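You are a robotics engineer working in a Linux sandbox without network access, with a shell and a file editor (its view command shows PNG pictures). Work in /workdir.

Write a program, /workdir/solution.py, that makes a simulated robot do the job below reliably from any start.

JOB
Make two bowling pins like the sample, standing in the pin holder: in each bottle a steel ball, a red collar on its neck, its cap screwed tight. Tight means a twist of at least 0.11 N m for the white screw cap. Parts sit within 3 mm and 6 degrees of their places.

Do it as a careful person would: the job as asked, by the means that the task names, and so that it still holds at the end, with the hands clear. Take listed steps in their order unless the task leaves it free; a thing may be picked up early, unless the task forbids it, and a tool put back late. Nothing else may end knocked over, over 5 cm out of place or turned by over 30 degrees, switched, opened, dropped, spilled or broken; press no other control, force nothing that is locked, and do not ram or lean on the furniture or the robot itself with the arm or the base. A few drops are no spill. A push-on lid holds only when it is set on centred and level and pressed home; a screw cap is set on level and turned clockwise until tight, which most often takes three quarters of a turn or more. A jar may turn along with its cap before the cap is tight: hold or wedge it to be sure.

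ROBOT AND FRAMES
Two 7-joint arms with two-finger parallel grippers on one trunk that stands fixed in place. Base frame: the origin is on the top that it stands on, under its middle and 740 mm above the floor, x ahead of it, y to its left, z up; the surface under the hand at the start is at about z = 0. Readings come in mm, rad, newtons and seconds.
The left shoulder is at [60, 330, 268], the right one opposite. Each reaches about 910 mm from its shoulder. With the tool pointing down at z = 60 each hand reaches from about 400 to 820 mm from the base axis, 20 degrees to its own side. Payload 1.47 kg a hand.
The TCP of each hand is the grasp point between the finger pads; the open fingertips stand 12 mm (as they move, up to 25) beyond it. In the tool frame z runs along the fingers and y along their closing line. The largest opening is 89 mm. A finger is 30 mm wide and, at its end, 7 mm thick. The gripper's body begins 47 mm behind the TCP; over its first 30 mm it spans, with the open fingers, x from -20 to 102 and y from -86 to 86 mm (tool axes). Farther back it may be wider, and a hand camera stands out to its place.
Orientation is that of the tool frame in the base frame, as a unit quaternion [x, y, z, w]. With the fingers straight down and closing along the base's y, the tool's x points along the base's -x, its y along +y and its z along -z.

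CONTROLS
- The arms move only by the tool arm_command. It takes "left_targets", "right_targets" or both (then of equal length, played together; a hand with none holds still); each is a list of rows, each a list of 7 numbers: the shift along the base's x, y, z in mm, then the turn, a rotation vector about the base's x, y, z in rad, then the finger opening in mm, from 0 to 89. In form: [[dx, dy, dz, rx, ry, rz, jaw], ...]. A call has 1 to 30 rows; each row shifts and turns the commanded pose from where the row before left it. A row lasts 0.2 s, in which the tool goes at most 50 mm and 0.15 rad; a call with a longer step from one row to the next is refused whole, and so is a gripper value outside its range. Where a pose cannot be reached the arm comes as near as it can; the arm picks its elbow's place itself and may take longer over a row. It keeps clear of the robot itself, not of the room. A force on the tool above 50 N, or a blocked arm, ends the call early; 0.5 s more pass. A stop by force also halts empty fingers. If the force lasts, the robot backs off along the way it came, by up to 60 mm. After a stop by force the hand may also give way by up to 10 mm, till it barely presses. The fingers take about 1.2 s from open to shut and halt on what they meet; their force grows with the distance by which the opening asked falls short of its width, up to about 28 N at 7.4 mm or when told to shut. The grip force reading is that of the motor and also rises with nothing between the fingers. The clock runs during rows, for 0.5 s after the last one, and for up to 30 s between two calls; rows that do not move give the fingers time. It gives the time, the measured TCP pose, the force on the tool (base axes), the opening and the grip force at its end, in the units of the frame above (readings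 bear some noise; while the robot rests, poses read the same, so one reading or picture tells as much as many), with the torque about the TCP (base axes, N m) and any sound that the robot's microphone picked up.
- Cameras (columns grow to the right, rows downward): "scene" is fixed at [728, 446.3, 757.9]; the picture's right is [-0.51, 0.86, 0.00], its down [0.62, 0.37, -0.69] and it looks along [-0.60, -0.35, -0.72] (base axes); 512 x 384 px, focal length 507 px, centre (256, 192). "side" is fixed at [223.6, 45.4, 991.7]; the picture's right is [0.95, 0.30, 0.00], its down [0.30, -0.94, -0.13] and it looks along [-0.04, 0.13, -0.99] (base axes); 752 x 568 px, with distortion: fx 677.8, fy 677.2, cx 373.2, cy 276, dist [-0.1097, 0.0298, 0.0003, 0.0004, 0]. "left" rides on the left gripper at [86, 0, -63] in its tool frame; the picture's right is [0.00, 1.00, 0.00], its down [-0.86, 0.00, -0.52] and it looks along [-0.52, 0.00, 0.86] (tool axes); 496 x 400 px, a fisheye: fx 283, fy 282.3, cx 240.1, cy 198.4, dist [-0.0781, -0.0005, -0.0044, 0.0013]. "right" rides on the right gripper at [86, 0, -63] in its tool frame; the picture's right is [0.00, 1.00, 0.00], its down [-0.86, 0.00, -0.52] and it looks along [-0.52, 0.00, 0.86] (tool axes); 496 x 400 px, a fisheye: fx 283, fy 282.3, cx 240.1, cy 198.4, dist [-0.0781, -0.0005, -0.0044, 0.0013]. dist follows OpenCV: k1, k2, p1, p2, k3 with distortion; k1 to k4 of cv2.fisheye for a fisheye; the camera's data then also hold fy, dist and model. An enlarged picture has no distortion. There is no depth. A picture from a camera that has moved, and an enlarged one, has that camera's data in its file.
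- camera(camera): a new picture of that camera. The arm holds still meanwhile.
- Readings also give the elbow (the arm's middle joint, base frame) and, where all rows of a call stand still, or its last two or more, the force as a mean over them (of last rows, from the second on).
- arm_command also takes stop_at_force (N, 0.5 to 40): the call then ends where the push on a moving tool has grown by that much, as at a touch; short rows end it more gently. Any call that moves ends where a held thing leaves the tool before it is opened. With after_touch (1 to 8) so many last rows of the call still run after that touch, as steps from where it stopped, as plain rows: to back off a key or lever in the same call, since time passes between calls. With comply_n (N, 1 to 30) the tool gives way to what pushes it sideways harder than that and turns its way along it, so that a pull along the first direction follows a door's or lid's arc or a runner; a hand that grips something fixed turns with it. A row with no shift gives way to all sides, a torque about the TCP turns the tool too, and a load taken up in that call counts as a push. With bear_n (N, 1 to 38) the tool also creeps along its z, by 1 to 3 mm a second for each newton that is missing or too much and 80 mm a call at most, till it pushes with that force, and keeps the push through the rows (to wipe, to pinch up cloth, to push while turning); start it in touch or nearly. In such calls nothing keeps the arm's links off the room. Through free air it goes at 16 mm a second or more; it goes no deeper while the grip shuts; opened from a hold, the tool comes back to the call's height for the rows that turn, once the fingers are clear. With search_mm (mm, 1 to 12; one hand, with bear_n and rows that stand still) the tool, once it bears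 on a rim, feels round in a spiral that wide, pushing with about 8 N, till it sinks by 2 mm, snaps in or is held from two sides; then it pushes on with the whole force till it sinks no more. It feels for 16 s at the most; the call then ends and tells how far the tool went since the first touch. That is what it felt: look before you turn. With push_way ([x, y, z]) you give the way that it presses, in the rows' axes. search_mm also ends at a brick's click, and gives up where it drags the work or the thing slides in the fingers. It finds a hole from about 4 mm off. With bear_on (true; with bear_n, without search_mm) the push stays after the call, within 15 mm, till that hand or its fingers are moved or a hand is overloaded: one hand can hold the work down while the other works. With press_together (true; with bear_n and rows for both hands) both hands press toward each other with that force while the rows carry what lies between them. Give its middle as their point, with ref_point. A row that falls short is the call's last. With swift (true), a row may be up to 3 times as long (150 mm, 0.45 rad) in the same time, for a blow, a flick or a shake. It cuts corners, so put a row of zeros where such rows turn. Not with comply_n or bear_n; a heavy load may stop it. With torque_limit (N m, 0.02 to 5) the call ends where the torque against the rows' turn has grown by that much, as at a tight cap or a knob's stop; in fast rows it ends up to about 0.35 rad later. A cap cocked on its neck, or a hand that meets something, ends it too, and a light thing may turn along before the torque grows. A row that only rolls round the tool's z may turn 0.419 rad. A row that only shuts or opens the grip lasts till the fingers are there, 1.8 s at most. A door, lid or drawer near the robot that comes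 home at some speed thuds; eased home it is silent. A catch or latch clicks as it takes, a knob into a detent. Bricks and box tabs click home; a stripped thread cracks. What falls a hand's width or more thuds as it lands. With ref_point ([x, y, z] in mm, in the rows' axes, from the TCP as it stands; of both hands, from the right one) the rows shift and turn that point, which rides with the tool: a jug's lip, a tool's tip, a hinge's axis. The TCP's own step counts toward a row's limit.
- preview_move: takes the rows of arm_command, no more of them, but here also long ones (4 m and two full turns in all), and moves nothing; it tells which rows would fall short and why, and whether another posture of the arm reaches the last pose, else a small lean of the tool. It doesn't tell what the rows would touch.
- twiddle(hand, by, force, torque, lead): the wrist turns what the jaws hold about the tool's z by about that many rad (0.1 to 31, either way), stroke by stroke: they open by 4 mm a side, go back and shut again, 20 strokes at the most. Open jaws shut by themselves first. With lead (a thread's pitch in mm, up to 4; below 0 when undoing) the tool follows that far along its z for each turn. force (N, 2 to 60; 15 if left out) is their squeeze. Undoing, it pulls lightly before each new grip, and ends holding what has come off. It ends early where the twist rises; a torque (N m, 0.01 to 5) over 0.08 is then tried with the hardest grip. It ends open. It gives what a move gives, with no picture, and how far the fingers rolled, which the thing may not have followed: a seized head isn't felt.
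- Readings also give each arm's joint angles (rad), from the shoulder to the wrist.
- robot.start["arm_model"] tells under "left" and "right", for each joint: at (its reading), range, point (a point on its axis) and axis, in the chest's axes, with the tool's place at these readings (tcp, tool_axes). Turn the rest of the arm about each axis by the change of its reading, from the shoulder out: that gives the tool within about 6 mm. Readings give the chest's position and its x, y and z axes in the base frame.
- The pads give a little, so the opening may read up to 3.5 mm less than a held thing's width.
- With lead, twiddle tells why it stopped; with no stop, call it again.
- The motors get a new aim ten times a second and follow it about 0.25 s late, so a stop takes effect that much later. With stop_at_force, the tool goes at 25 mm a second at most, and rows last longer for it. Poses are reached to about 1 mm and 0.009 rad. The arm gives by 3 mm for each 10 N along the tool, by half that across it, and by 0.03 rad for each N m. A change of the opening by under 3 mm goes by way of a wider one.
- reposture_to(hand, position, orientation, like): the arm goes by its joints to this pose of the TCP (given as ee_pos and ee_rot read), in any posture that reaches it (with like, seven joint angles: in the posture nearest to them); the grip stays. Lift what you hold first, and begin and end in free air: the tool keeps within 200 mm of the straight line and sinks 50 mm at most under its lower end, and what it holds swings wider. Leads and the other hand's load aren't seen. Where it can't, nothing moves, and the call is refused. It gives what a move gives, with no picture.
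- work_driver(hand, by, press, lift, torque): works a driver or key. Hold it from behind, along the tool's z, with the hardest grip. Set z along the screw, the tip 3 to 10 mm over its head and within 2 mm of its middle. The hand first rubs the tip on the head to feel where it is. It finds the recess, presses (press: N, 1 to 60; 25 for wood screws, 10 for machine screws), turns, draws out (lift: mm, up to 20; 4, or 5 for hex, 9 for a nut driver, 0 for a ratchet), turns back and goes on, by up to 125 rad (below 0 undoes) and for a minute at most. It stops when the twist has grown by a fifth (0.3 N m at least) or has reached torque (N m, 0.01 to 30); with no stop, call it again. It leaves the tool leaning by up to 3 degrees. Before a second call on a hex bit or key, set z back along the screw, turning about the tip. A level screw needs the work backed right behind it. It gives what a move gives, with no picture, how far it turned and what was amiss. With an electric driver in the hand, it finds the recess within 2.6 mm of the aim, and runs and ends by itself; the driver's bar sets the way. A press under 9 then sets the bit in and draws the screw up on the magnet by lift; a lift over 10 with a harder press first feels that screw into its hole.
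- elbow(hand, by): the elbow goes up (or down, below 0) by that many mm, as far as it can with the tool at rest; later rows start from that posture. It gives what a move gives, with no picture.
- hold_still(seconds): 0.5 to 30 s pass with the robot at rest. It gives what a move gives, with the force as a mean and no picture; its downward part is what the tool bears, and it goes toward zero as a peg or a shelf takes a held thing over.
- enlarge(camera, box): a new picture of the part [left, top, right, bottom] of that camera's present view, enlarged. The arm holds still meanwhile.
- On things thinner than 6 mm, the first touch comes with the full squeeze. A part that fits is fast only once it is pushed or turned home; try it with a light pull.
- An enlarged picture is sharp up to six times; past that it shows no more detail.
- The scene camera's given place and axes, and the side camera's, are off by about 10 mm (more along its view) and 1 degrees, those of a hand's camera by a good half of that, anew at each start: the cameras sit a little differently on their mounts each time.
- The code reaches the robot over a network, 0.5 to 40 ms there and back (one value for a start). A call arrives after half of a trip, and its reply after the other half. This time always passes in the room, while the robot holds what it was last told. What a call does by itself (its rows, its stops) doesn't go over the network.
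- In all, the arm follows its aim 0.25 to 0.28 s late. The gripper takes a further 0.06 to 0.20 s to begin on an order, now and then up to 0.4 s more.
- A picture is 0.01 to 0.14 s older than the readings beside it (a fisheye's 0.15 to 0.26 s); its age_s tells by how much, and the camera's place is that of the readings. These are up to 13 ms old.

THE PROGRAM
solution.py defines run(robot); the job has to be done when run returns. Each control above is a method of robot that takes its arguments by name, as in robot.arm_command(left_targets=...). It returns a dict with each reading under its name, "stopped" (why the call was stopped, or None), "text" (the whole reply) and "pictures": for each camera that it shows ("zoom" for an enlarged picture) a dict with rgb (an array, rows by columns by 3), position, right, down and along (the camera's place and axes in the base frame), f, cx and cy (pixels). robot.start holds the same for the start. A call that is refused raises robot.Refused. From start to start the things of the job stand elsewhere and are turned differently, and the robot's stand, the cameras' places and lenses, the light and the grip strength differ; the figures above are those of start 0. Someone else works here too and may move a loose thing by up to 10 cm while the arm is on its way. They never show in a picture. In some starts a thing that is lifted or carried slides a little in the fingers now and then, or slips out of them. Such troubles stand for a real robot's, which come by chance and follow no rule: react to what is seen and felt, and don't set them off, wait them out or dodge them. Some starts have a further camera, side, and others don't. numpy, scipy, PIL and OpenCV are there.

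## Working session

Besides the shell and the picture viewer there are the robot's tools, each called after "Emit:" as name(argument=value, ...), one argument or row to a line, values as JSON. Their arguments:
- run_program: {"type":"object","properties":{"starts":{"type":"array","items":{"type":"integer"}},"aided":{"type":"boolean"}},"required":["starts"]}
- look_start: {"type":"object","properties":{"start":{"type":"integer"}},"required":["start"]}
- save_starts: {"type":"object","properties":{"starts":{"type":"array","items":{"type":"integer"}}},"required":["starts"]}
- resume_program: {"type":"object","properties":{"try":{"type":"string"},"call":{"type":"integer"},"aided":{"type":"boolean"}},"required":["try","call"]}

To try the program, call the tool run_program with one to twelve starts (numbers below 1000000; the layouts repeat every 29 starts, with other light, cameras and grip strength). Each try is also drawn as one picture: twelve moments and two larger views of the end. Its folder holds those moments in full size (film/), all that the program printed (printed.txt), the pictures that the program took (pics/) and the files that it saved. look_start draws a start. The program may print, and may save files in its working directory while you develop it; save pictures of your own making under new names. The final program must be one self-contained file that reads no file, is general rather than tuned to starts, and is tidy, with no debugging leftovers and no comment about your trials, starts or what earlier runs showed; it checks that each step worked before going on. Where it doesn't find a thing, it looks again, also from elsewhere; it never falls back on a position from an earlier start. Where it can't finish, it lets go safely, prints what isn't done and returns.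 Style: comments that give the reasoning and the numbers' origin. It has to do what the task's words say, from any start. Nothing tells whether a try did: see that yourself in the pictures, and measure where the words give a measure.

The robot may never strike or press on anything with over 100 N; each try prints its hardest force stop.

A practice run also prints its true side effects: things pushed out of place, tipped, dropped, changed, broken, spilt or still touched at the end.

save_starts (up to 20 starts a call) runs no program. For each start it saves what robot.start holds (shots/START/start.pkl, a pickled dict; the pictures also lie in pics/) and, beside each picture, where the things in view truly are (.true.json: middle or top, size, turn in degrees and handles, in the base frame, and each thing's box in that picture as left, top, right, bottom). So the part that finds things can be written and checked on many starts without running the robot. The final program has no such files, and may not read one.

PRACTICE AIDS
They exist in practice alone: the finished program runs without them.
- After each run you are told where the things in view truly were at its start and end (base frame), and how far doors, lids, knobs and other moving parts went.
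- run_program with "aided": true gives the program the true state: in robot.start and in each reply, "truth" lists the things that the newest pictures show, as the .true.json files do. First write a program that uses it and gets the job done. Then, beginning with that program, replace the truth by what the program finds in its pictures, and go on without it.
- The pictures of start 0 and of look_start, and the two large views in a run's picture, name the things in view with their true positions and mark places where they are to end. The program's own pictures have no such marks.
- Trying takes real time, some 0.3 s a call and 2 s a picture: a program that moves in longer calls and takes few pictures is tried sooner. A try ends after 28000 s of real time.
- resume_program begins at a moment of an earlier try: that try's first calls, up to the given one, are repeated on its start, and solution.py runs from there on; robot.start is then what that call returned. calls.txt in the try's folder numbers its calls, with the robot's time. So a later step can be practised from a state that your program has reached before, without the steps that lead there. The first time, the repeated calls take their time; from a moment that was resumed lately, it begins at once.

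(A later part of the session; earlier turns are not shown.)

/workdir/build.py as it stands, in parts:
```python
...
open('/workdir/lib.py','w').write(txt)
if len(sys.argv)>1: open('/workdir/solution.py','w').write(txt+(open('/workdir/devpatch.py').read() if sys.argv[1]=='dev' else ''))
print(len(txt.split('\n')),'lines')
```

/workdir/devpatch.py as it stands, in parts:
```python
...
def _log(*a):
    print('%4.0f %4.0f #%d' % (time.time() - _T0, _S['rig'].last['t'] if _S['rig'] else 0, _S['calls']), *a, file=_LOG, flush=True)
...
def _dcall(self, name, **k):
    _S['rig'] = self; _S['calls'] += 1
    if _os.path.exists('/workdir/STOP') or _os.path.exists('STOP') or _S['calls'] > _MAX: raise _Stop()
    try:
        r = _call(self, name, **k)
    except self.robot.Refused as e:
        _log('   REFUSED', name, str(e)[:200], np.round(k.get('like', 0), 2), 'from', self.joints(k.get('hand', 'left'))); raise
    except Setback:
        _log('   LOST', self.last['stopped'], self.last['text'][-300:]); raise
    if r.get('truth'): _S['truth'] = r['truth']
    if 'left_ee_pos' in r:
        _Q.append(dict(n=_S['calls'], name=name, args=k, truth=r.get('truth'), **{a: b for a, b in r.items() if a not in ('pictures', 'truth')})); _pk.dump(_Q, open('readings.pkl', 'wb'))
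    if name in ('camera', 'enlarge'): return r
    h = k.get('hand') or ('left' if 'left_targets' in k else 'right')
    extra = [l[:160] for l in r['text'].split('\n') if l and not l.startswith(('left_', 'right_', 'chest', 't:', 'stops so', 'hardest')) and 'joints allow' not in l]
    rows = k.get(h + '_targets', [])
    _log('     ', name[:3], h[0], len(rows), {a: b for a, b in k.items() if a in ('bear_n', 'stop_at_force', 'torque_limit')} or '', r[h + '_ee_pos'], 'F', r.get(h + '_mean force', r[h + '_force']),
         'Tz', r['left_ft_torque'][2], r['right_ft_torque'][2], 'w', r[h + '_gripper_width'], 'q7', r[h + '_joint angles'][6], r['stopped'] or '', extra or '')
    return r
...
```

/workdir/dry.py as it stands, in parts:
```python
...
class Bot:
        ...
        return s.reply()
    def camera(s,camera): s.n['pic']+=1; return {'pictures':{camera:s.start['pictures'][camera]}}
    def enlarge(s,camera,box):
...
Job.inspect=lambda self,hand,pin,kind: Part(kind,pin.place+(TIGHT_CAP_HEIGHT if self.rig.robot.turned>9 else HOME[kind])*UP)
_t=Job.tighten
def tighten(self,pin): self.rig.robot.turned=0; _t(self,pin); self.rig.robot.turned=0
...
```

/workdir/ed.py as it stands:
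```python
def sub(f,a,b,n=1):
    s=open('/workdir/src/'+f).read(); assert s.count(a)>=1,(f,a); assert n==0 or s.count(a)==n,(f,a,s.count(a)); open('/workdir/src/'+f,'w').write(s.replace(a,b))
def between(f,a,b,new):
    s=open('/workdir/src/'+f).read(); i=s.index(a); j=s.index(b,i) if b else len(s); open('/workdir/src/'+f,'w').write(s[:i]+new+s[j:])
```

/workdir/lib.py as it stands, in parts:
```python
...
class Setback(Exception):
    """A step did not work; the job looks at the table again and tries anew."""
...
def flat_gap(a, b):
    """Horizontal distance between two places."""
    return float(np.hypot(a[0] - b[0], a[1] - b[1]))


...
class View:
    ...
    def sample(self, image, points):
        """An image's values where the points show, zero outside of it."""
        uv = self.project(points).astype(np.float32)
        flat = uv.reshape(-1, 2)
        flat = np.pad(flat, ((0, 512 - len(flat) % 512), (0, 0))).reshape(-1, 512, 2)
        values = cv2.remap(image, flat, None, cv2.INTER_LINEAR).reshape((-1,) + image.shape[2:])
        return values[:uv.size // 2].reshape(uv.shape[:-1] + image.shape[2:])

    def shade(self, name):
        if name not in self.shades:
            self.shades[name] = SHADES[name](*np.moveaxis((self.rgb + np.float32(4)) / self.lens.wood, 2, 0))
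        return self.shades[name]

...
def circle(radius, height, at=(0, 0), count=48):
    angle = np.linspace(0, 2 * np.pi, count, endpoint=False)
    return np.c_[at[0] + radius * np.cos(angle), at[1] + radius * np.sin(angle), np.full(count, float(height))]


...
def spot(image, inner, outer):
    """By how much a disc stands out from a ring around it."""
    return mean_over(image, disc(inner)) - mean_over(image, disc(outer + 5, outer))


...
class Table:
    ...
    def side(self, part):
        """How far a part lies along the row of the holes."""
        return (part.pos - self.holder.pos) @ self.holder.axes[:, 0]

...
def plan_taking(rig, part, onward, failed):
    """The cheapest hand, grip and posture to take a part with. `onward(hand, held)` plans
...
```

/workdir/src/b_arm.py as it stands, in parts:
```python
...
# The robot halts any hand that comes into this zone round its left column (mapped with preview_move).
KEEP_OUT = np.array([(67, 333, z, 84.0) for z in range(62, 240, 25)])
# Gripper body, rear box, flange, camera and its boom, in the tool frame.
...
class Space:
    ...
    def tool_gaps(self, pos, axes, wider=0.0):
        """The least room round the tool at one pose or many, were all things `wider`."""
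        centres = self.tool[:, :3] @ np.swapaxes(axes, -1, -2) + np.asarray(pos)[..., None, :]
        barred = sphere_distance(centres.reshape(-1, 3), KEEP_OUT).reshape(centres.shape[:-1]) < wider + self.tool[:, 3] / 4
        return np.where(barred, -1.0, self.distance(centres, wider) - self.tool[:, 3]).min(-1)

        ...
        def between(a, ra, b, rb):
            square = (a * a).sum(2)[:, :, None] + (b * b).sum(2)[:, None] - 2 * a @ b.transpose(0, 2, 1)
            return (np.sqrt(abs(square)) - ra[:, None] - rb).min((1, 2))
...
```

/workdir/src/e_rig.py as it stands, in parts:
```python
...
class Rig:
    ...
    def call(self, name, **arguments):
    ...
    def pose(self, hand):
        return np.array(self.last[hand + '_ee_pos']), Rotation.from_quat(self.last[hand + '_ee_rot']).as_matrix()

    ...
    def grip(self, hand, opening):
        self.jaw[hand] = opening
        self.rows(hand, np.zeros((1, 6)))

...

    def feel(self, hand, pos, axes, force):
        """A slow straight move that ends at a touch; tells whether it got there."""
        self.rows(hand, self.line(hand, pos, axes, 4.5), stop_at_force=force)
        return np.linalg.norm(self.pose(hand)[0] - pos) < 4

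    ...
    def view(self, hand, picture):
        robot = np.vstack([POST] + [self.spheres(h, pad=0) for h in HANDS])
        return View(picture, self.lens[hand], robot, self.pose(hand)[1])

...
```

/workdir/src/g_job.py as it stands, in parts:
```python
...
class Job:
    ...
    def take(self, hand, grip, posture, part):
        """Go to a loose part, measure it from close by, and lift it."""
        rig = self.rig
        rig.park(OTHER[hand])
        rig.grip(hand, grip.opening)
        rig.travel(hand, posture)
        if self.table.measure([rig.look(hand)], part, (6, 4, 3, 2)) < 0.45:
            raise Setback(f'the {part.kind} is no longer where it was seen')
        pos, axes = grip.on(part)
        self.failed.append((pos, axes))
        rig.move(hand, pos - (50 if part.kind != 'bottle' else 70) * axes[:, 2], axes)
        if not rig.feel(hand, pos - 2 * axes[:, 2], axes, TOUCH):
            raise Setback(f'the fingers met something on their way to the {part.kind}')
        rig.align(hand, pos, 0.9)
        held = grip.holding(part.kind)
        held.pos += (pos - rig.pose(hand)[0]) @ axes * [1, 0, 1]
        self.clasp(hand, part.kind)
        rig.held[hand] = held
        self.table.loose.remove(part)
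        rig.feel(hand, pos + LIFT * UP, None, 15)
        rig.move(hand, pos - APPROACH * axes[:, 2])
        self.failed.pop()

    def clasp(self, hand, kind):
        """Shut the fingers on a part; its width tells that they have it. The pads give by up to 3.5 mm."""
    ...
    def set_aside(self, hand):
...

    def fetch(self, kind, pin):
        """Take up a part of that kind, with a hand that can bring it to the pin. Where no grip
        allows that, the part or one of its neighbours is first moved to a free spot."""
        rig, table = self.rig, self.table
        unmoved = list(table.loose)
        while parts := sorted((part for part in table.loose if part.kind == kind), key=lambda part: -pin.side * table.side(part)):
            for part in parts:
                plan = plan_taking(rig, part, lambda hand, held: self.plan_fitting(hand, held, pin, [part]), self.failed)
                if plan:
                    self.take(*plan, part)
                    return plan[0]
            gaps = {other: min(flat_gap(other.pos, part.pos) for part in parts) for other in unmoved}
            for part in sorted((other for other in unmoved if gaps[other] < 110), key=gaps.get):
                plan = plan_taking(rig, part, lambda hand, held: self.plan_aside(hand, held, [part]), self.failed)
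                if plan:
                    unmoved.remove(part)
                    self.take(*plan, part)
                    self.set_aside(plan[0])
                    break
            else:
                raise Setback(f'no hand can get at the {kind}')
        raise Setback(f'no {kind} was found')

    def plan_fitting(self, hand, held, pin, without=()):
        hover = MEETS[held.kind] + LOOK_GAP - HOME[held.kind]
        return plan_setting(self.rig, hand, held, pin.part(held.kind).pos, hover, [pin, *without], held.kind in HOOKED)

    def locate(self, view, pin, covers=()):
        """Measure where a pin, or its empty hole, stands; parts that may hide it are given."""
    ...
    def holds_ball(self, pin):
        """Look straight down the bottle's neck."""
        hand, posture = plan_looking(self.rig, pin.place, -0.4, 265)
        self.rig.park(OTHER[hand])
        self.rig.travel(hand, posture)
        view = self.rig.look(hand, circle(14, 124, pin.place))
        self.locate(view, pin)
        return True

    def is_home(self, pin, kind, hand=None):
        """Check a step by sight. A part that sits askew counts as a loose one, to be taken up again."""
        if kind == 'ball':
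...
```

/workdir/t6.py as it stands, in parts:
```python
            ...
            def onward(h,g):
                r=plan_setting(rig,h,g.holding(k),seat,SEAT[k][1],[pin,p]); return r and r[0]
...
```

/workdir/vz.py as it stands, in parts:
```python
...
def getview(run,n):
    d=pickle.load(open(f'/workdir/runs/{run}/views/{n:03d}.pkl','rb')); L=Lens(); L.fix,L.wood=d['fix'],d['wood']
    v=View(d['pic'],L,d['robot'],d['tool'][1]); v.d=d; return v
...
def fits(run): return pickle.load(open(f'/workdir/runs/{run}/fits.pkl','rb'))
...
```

View /workdir/v/m.png

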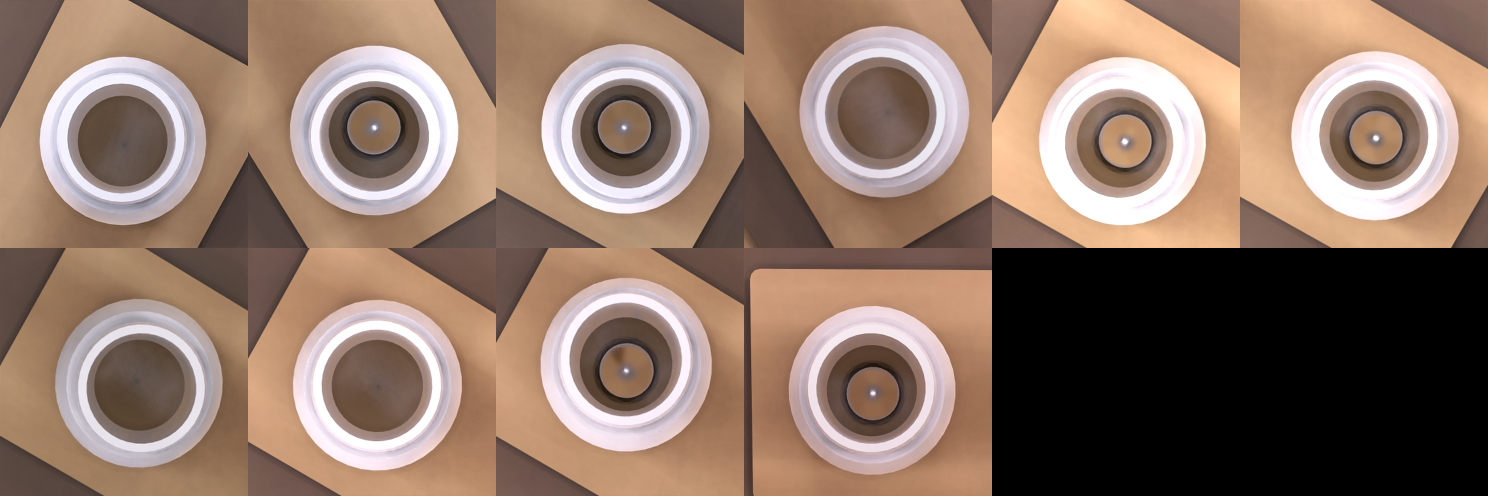

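```bash
cd /workdir; python3 - <<'EOF'
from ed import *
sub('b_arm.py',"(67, 333, z, 84.0)","(67, 333, z, 77.0)")
sub('b_arm.py',"< wider + self.tool[:, 3] / 4","< 1.4 * wider + self.tool[:, 3] / 4")
sub('e_rig.py',"    def feel(self",'''    def reaches(self, hand, pos):
        """Whether the robot itself would let the tool go straight to that place."""
        rows = [[*map(float, pos - self.pose(hand)[0]), 0, 0, 0, self.jaw[hand]]]
        return f'{hand} hand would fall short' not in self.call('preview_move', **{hand + '_targets': rows})

    def feel(self''')
sub('g_job.py','''        """Go to a loose part, measure it from close by, and lift it."""''','''        """Go to a loose part, measure it from close by, and lift it. Gives False where the
        robot will not make that grip."""''')
sub('g_job.py',"""        self.failed.append((pos, axes))
""","""        self.failed.append((pos, axes))
        if not rig.reaches(hand, pos - axes[:, 2]):
            return False
""")
sub('g_job.py',"""        self.failed.pop()
""","""        self.failed.pop()
        return True
""")
between('g_job.py',"    def fetch(self","    def plan_fitting(",'''    def first_plan(self, parts, onward):
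        """The first of the parts that a hand can take and set down again, and how."""
        for part in parts:
            plan = plan_taking(self.rig, part, lambda hand, held: onward(hand, held, [part]), self.failed)
            if plan:
                return *plan, part
        return None

    def fetch(self, kind, pin):
        """Take up a part of that kind, with a hand that can bring it to the pin. Where no grip
        allows that, the part or one of its neighbours is first moved to a free spot."""
        table, unmoved = self.table, list(self.table.loose)
        for _ in range(8):
            parts = sorted((part for part in table.loose if part.kind == kind), key=lambda part: -pin.side * table.side(part))
            if not parts:
                raise Setback(f'no {kind} was found')
            plan = self.first_plan(parts, lambda hand, held, without: self.plan_fitting(hand, held, pin, without))
            if plan:
                if self.take(*plan):
                    return plan[0]
                continue
            gaps = {other: min(flat_gap(other.pos, part.pos) for part in parts) for other in unmoved}
            plan = self.first_plan(sorted((other for other in unmoved if gaps[other] < 110), key=gaps.get), self.plan_aside)
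            if plan is None:
                break
            if self.take(*plan):
                unmoved.remove(plan[3])
                self.set_aside(plan[0])
        raise Setback(f'no hand can get at the {kind}')

''')
sub('g_job.py','''        """Look straight down the bottle's neck."""''','''        """Look straight down the bottle's neck. The floor is evenly dull, its light varying by
        a third; a ball shines more than twice as brightly as the shadow round it."""''')
sub('g_job.py',"""        self.locate(view, pin)
        return True
""","""        self.locate(view, pin)
        inside = np.vstack([circle(radius, 124, pin.place) for radius in np.arange(1, 7.6, 0.25)])
        dark, bright = np.percentile(view.sample(view.shade('light'), inside), [4, 85])
        return bright > 1.7 * dark
""")
s=open('dry.py').read()
s=s.replace("    def camera(s,camera)","    def preview_move(s,**k): return {'stopped':None,'text':''}\n    def camera(s,camera)")
s=s.replace("_t=Job.tighten","_hb=Job.holds_ball\nJob.holds_ball=lambda self,pin: (_hb(self,pin),True)[1]\n_t=Job.tighten")
open('dry.py','w').write(s)
s=open('devpatch.py').read()
s=s.replace("    if name in ('camera', 'enlarge'): return r","    if name == 'preview_move' and 'short' in r['text']: _log('   PREVIEW', r['text'][:140])\n    if name in ('camera', 'enlarge', 'preview_move'): return r")
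open('devpatch.py','w').write(s)
EOF
python3 build.py dev; cat >> t21.py <<'EOF'
print()
for run in sys.argv[1:]:
    for f in fits(run):
        v=getview(run,f['n']) if f['after']['kind']=='bottle' else None
        if v is not None and v.fisheye is None and abs(v.pos[2]-265)<6 and flat_gap(v.pos,f['after']['pos'])<8:
            inside = np.vstack([circle(radius, 124, f['after']['pos']) for radius in np.arange(1, 7.6, 0.25)])
            d,b=np.percentile(v.sample(v.shade('light'), inside), [4, 85]); print('%.2f'%(b/d),end=' ')
EOF
python3 t21.py 029_start0 029_start12 029_start8 029_start3 | tail -1;  bash dryall.sh "0 12 20 22" "11 28 27 3"; rm -f EMPTY
```

```text
1721 lines
1.21 2.68 2.79 1.35 2.50 2.34 1.29 1.20 2.61 2.70 0: ok 45+179 25s 12: ok 51+195 29s 20: aside cap ok 50+192 30s 22: ok 49+182 33s 11: ok 56+182 28s 28: ok 53+192 31s 27: ok 49+181 32s 3: ok 46+177 31s 
```

```bash
cd /workdir && ls && wc -l src/*.py solution.py && cat src/g_job.py
```

```text
__pycache__
build.py
calib.pkl
dev.py
devpatch.py
domes.pkl
dry.py
dryall.sh
ds.py
dv.py
ed.py
exp1.py
fake.py
k0.py
kin.py
lg.sh
lib.py
map.pkl
mont.py
pics
pr.sh
runs
shots
show.py
solution.py
src
start0
t1.py
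t10.py
t11.py
t12.py
t13.py
t14.py
t15.py
t16.py
t17.py
t18.py
t19.py
t2.py
t20.py
t21.py
t3.py
t4.py
t5.py
t6.py
t7.py
t8.py
t9.py
v
vz.py
    52 src/a_head.py
   305 src/b_arm.py
   263 src/c_camera.py
   359 src/d_find.py
   158 src/e_rig.py
   212 src/f_plan.py
   369 src/g_job.py
  1798 solution.py
  3516 total
# ---------------------------------------------------------------- the job

# Where each hand looks from: the TCP's place, its yaw and its lean (degrees). Together they show
# all the table within reach from several sides, also round the robot's foot and the post.
SURVEY = {
    'right': [((230, -20, 290), 0, 0), ((290, 40, 300), 80, -15), ((330, 120, 280), 180, 10), ((250, 150, 290), -90, -15)],
    'left': [((320, 250, 290), 0, -15), ((310, 380, 290), 60, 0), ((340, 470, 280), 180, 10), ((260, 520, 290), -90, -15)]}
LOOK_GAP = 32.0  # a held part is aimed from this far above its place, so that the camera sees both
TOUCH, BEARING = 6.0, 4.0  # N: well above the force readings' noise of 0.5 N, and moves nothing much
# N m. The task asks for 0.11; the measured twist scatters by 0.018, and weak pads slip at about 0.2.
TIGHT = 0.17
HOOKED = ('collar', 'cap')
ATTEMPTS = 14


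class Job:
    def __init__(self, robot):
        self.table = Table()
        self.rig = Rig(robot, self.table)
        self.failed = []  # the tool poses of grips that did not get their part up

    def survey(self, turn):
        """Look the table over with both hand cameras; `turn` varies the views of a later round."""
        rig, views = self.rig, []
        self.table.known = False
        for hand, stations in SURVEY.items():
            rig.park(OTHER[hand])
            space = rig.space(hand, rig.width(hand), rig.held[hand])
            found = [best_posture(space, [(np.array(place, float), tool_down(np.radians(yaw) + turn, np.radians(lean)))])
                     for place, yaw, lean in stations]
            goals = [q[0] for _, q in filter(None, found)]
            while goals:
                rig.travel(hand, goals.pop(int(np.argmin([abs(q - rig.joints(hand)).max() for q in goals]))))
                views.append(rig.look(hand))
        self.table.update(views)

    def take(self, hand, grip, posture, part):
        """Go to a loose part, measure it from close by, and lift it. Gives False where the
        robot will not make that grip."""
        rig = self.rig
        rig.park(OTHER[hand])
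        rig.grip(hand, grip.opening)
        rig.travel(hand, posture)
        if self.table.measure([rig.look(hand)], part, (6, 4, 3, 2)) < 0.45:
            raise Setback(f'the {part.kind} is no longer where it was seen')
        pos, axes = grip.on(part)
        self.failed.append((pos, axes))
        if not rig.reaches(hand, pos - axes[:, 2]):
            return False
        rig.move(hand, pos - (50 if part.kind != 'bottle' else 70) * axes[:, 2], axes)
        if not rig.feel(hand, pos - 2 * axes[:, 2], axes, TOUCH):
            raise Setback(f'the fingers met something on their way to the {part.kind}')
        rig.align(hand, pos, 0.9)
        held = grip.holding(part.kind)
        held.pos += (pos - rig.pose(hand)[0]) @ axes * [1, 0, 1]
        self.clasp(hand, part.kind)
        rig.held[hand] = held
        self.table.loose.remove(part)
        rig.feel(hand, pos + LIFT * UP, None, 15)
        rig.move(hand, pos - APPROACH * axes[:, 2])
        self.failed.pop()
        return True

    def clasp(self, hand, kind):
        """Shut the fingers on a part; its width tells that they have it. The pads give by up to 3.5 mm."""
        self.rig.grip(hand, 0)
        if not -4.5 < self.rig.width(hand) - 2 * RADIUS[kind] < 2:
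            raise Setback(f'the {hand} hand did not get hold of the {kind}')

    def let_go(self, hand):
        rig = self.rig
        rig.held[hand] = None
        pos, axes = rig.pose(hand)
        rig.grip(hand, rig.width(hand) + RELEASE)
        rig.move(hand, pos - 35 * axes[:, 2] + 4 * UP, step=12)
        rig.move(hand, withdrawn(pos, axes))

    def plan_aside(self, hand, held, without=()):
        """The cost and posture for standing a held part on a free spot, and that seat."""
        for spot in self.table.free_spots():
            seat = spot + HALF_HEIGHT[held.kind] * UP
            plan = plan_setting(self.rig, hand, held, seat + 2 * UP, 60, without)
            if plan:
                return *plan, seat
        return None

    def set_aside(self, hand):
        rig, held = self.rig, self.rig.held[hand]
        plan = self.plan_aside(hand, held)
        if plan is None:
            raise Setback(f'there is no room to put the {held.kind} down')
        rig.park(OTHER[hand])
        rig.travel(hand, plan[1])
        pos = rig.pose(hand)[0] + plan[2] - rig.load(hand).pos
        rig.feel(hand, pos + 6 * UP, None, TOUCH)
        rig.press(hand, BEARING, pos[2] - 15)
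        self.table.loose.append(Part(held.kind, np.r_[rig.load(hand).pos[:2], plan[2][2]]))
        self.let_go(hand)

    def first_plan(self, parts, onward):
        """The first of the parts that a hand can take and set down again, and how."""
        for part in parts:
            plan = plan_taking(self.rig, part, lambda hand, held: onward(hand, held, [part]), self.failed)
            if plan:
                return *plan, part
        return None

    def fetch(self, kind, pin):
        """Take up a part of that kind, with a hand that can bring it to the pin. Where no grip
        allows that, the part or one of its neighbours is first moved to a free spot."""
        table, unmoved = self.table, list(self.table.loose)
        for _ in range(8):
            parts = sorted((part for part in table.loose if part.kind == kind), key=lambda part: -pin.side * table.side(part))
            if not parts:
                raise Setback(f'no {kind} was found')
            plan = self.first_plan(parts, lambda hand, held, without: self.plan_fitting(hand, held, pin, without))
            if plan:
                if self.take(*plan):
                    return plan[0]
                continue
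            gaps = {other: min(flat_gap(other.pos, part.pos) for part in parts) for other in unmoved}
            plan = self.first_plan(sorted((other for other in unmoved if gaps[other] < 110), key=gaps.get), self.plan_aside)
            if plan is None:
                break
            if self.take(*plan):
                unmoved.remove(plan[3])
                self.set_aside(plan[0])
        raise Setback(f'no hand can get at the {kind}')

    def plan_fitting(self, hand, held, pin, without=()):
        hover = MEETS[held.kind] + LOOK_GAP - HOME[held.kind]
        return plan_setting(self.rig, hand, held, pin.part(held.kind).pos, hover, [pin, *without], held.kind in HOOKED)

    def locate(self, view, pin, covers=()):
        """Measure where a pin, or its empty hole, stands; parts that may hide it are given."""
        table = self.table
        old = table.holder if pin.done == 0 else pin.part('bottle')
        behind = [*covers, *(part for other in table.pins for part in other.parts() if other is not pin or part.kind != 'bottle')]
        guess = type(old)(old.kind, old.pos, old.axes, behind + [table.holder] * (pin.done > 0))
        new = best_fit(view, [guess], freedom([4, 4, 0], [0, 0, 0.02]))
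        if new is None:
            raise Setback(f'the {old.kind} is no longer where it was seen')
        if pin.done == 0:
            table.slabs[1] = new
        pin.place = table.hole(pin) if pin.done == 0 else new.pos * [1, 1, 0]

    def aim(self, hand, pin):
        """Measure the held part and its place in one picture, so that the camera's errors cancel.
        The pads centre a part between them; along them it may have slid or tipped."""
        rig = self.rig
        part, (pos, axes) = rig.load(hand), rig.pose(hand)
        level = MEETS[part.kind] - HALF_HEIGHT[part.kind]
        view = rig.look(hand, np.vstack(part.solids() + [circle(26, z, pin.place) for z in (level, max(level - 35, 24))]))
        slides = [(0, 0, 0)] + [(reach * np.cos(a), 0, reach * np.sin(a)) for reach in (5, 10) for a in np.arange(6) * np.pi / 3]
        seen = best_fit(view, (Part(part.kind, part.pos + axes @ slide, part.axes) for slide in slides),
                        freedom([3, 0.5, 3], [0, 0.1 * (part.kind != 'ball'), 0], axes))
        if seen:
            rig.held[hand] = Part(part.kind, (seen.pos - pos) @ axes, axes.T @ seen.axes)
        self.locate(view, pin, [rig.load(hand)])

    def hook(self, hand, pin, axes):
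        """A collar or cap fits its neck to under a millimetre, finer than the arm moves. So it is
        tipped, its low edge dipped beside the neck and drawn against it, and only then set level.
        The bottle gives by that millimetre or two, and so centres itself in the bore."""
        rig, held, aslant = self.rig, self.rig.held[hand], tipped(axes)
        low = unit(aslant @ held.axis * [1, 1, 0])
        edge = held.pos + BORE * low @ axes - HALF_HEIGHT[held.kind] * held.axis
        rim = pin.place + (HOME['bottle'] + HALF_HEIGHT['bottle']) * UP + NECK_RADIUS * low
        rig.move(hand, rim + 3.5 * low + 7 * UP - aslant @ edge, aslant, step=15)
        rig.align(hand, rim + 3.5 * low + 3 * UP - aslant @ edge, 0.7)
        for out, depth, turned in ((3.5, 3, aslant), (-1.2, 3, aslant), (-1.2, 3.5, axes), (BORE - NECK_RADIUS, 6, axes)):
            rig.feel(hand, rim + out * low - depth * UP - turned @ edge, turned, TOUCH)

    def fit_in(self, hand, pin):
        """Lower the held part to its place. The height at which it bears tells whether it went home."""
        rig = self.rig
        kind, plan = rig.held[hand].kind, self.plan_fitting(hand, rig.held[hand], pin)
        if plan is None:
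            raise Setback(f'the {hand} hand cannot bring the {kind} to its place')
        rig.travel(hand, plan[1])
        above = rig.pose(hand)[0][2]
        for _ in range(5):
            self.aim(hand, pin)
            held, axes = rig.held[hand], rig.pose(hand)[1]
            axes = upright(held, np.arctan2(-axes[0, 1], axes[1, 1]))
            origin = pin.place - axes @ held.pos
            if kind in HOOKED:
                self.hook(hand, pin, axes)
            else:
                rig.move(hand, origin + (MEETS[kind] + 9) * UP, axes, step=15)
                rig.align(hand, origin + (MEETS[kind] + 5) * UP, 0.7)
            if kind == 'ball':
                rig.feel(hand, origin + HOME[kind] * UP, None, TOUCH)
            else:
                rig.press(hand, BEARING, origin[2] + HOME[kind] + 0.7)
            if rig.load(hand).pos[2] < HOME[kind] + 3:
                return self.let_go(hand)
            rig.move(hand, np.r_[rig.pose(hand)[0][:2], above + 2], step=12)
        raise Setback(f'the {kind} would not go into its place')

    def inspect(self, hand, pin, kind):
        """Look at what was put on a pin; gives that part as it sits, or None."""
        view = self.rig.look(hand, np.vstack([circle(24, z, pin.place) for z in (20 if kind == 'bottle' else 85, 145)]))
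        behind = {'bottle': [self.table.holder], 'collar': pin.parts(), 'cap': []}[kind]
        heights = np.linspace(TIGHT_CAP_HEIGHT if kind == 'cap' else HOME[kind], MEETS[kind], 4)
        return best_fit(view, (Part(kind, pin.place + height * UP, behind=behind) for height in heights),
                        freedom([1, 1, 4], [0.05, 0.05, 0]))

    def holds_ball(self, pin):
        """Look straight down the bottle's neck. The floor is evenly dull, its light varying by
        a third; a ball shines more than twice as brightly as the shadow round it."""
        hand, posture = plan_looking(self.rig, pin.place, -0.4, 265)
        self.rig.park(OTHER[hand])
        self.rig.travel(hand, posture)
        view = self.rig.look(hand, circle(14, 124, pin.place))
        self.locate(view, pin)
        inside = np.vstack([circle(radius, 124, pin.place) for radius in np.arange(1, 7.6, 0.25)])
        dark, bright = np.percentile(view.sample(view.shade('light'), inside), [4, 85])
        return bright > 1.7 * dark

    def is_home(self, pin, kind, hand=None):
        """Check a step by sight. A part that sits askew counts as a loose one, to be taken up again."""
        if kind == 'ball':
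            return self.holds_ball(pin)
        if hand is None:
            hand, posture = plan_looking(self.rig, pin.place, 0, 265)
            self.rig.park(OTHER[hand])
            self.rig.travel(hand, posture)
        part = self.inspect(hand, pin, kind)
        # A cap that is halfway down has taken the thread, and would bring its bottle along if lifted.
        if part and part.pos[2] < HOME[kind] + (6 if kind == 'cap' else 3):
            return flat_gap(part.pos, pin.place) < 5
        self.table.loose += [part] if part else []
        return False

    def twist(self, hand):
        """The torque with which a hand turns a cap clockwise, as the mean of what both wrists feel."""
        return (self.rig.last[OTHER[hand] + '_ft_torque'][2] - self.rig.last[hand + '_ft_torque'][2]) / 2

    def turn(self, hand, pin, angle, step, **options):
        """Turn the tool clockwise about the pin's axis; gives the angle that it really turned by."""
        rig = self.rig
        (pos, axes), count = rig.pose(hand), int(np.ceil(angle / step))
        rig.rows(hand, [[0, 0, 0, 0, 0, -angle / count]] * count + [np.zeros(6)],
                 ref_point=[*map(float, (pin.place - pos)[:2]), 0.0], **options)
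        return -Rotation.from_matrix(rig.pose(hand)[1] @ axes.T).as_rotvec()[2]

    def screw(self, plan, pin):
        """Turn the cap clockwise, stroke by stroke, till it is tight."""
        rig, hand, (last, first), turned = self.rig, plan.hand, plan.yaws, 0.0
        if not rig.feel(hand, *cap_grip(pin.part('cap').pos, (first + last) / 2, plan.lean), TOUCH):
            raise Setback('the fingers met something on their way to the cap')
        while turned < 14:  # the thread takes a turn and a half, and draws the cap down 3.3 mm a turn
            pos, axes = cap_grip(pin.place + max(TIGHT_CAP_HEIGHT, HOME['cap'] - turned / 2) * UP, first, plan.lean)
            rig.grip(hand, CAP_OPENING)
            rig.move(hand, pos, axes)
            rig.align(hand, pos, 0.9)
            self.clasp(hand, 'cap')
            left, seated = first - last, False
            while left > 0.1:
                if seated:  # from here the torque rises by about 0.5 N m a radian, till the pads slip
                    made = self.turn(hand, pin, min(0.3, left), 0.04, torque_limit=0.2)
                else:
                    made = self.turn(hand, pin, left, 0.14, torque_limit=0.1, bear_n=BEARING, push_way=[0, 0, -1])
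                if seated and self.twist(hand) > TIGHT:
                    return
                left, turned, seated = left - max(made, 0.2), turned + max(made, 0.2), self.twist(hand) > 0.06
        raise Setback('the cap did not get tight')

    def tighten(self, pin):
        """One hand holds the bottle from the side while the other screws its cap down."""
        rig, plan = self.rig, plan_screwing(self.rig, pin)
        if plan is None:
            raise Setback('the hands cannot both get at the pin')
        hand, other, (pos, axes), planned = plan.hand, OTHER[plan.hand], plan.hold, pin.place
        whole = np.vstack([circle(24, z, pin.place) for z in (60, 135)])
        rig.park(hand)
        rig.grip(other, HOLD_OPENING)
        rig.travel(other, plan.beside)
        self.locate(rig.look(other, whole), pin)
        pos = pos + pin.place - planned
        rig.move(other, pos - 50 * axes[:, 2], axes)
        if not rig.feel(other, pos, axes, TOUCH):
            raise Setback('the fingers met something on their way to the bottle')
        rig.align(other, pos, 0.5)
        self.clasp(other, 'bottle')
        rig.grip(hand, CAP_OPENING)
        rig.travel(hand, plan.above)
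        cap = self.inspect(hand, pin, 'cap')
        if cap is None:
            raise Setback('the cap is no longer on the bottle')
        pin.place = cap.pos * [1, 1, 0]
        self.screw(plan, pin)
        rig.grip(hand, CAP_OPENING)
        top, top_axes = rig.pose(hand)
        rig.move(hand, top - 68 * top_axes[:, 2], step=15)
        cap = self.inspect(hand, pin, 'cap')
        rig.park(hand)
        rig.grip(other, HOLD_OPENING)
        rig.move(other, pos - 50 * axes[:, 2], step=15)
        rig.move(other, withdrawn(pos, axes))
        self.locate(rig.look(other, whole), pin)
        if cap is None or cap.pos[2] > TIGHT_CAP_HEIGHT + 2.2:
            raise Setback('the cap is not screwed right down')

    def advance(self, pin):
        """Do a pin's next step."""
        if pin.done == len(STEPS):
            self.tighten(pin)
        else:
            kind, table = STEPS[pin.done], self.table
            # A part that is missing after a setback may have ended in its place all the same.
            missing = sum(p.done <= pin.done for p in table.pins) > sum(part.kind == kind for part in table.loose)
            if not (missing and pin.setbacks and self.is_home(pin, kind)):
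                hand = self.fetch(kind, pin)
                self.fit_in(hand, pin)
                if not self.is_home(pin, kind, hand):
                    raise Setback(f'the {kind} does not sit in its place')
        pin.done, pin.setbacks = pin.done + 1, 0

    def back_off(self):
        """Get both hands away from the table: an empty one opens and backs out, a loaded one lifts."""
        rig = self.rig
        for hand in sorted(HANDS, key=lambda hand: -rig.pose(hand)[0][2]):
            pos, axes = rig.pose(hand)
            if pos[2] < 170 and rig.held[hand]:
                rig.feel(hand, pos + 50 * UP, None, 15)
            elif pos[2] < 170:
                if rig.jaw[hand] == 0:
                    rig.grip(hand, min(OPEN, rig.width(hand) + RELEASE))
                rig.feel(hand, pos - 60 * axes[:, 2], None, 15)
            rig.park(hand)

    def unfinished(self):
        return [pin for pin in self.table.pins if pin.done <= len(STEPS)]

    def work(self, attempt):
        """Survey the table and do all that is left, both pins step by step."""
        self.survey(0.45 * ((attempt + 1) % 3 - 1))
        for hand in HANDS:
            if self.rig.held[hand]:
                self.set_aside(hand)
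        while pins := [pin for pin in self.unfinished() if pin.setbacks < 4]:
            pin = min(pins, key=lambda pin: pin.done)
            try:
                self.advance(pin)
            except Setback:
                pin.setbacks += 1
                raise


def run(robot):
    job, finished = Job(robot), False
    for attempt in range(ATTEMPTS):
        try:
            if attempt:
                job.back_off()
            if not finished:
                job.work(attempt)
                finished = True
            job.back_off()
            break
        except (Setback, robot.Refused) as setback:
            print('Setback:', setback)
    for pin in job.unfinished():
        left = [f'put the {kind} in' for kind in STEPS[pin.done:]] + ['tighten the cap']
        print('Not done for one pin:', ', '.join(left))
    if not job.unfinished():
        print('Both pins are made.')
```

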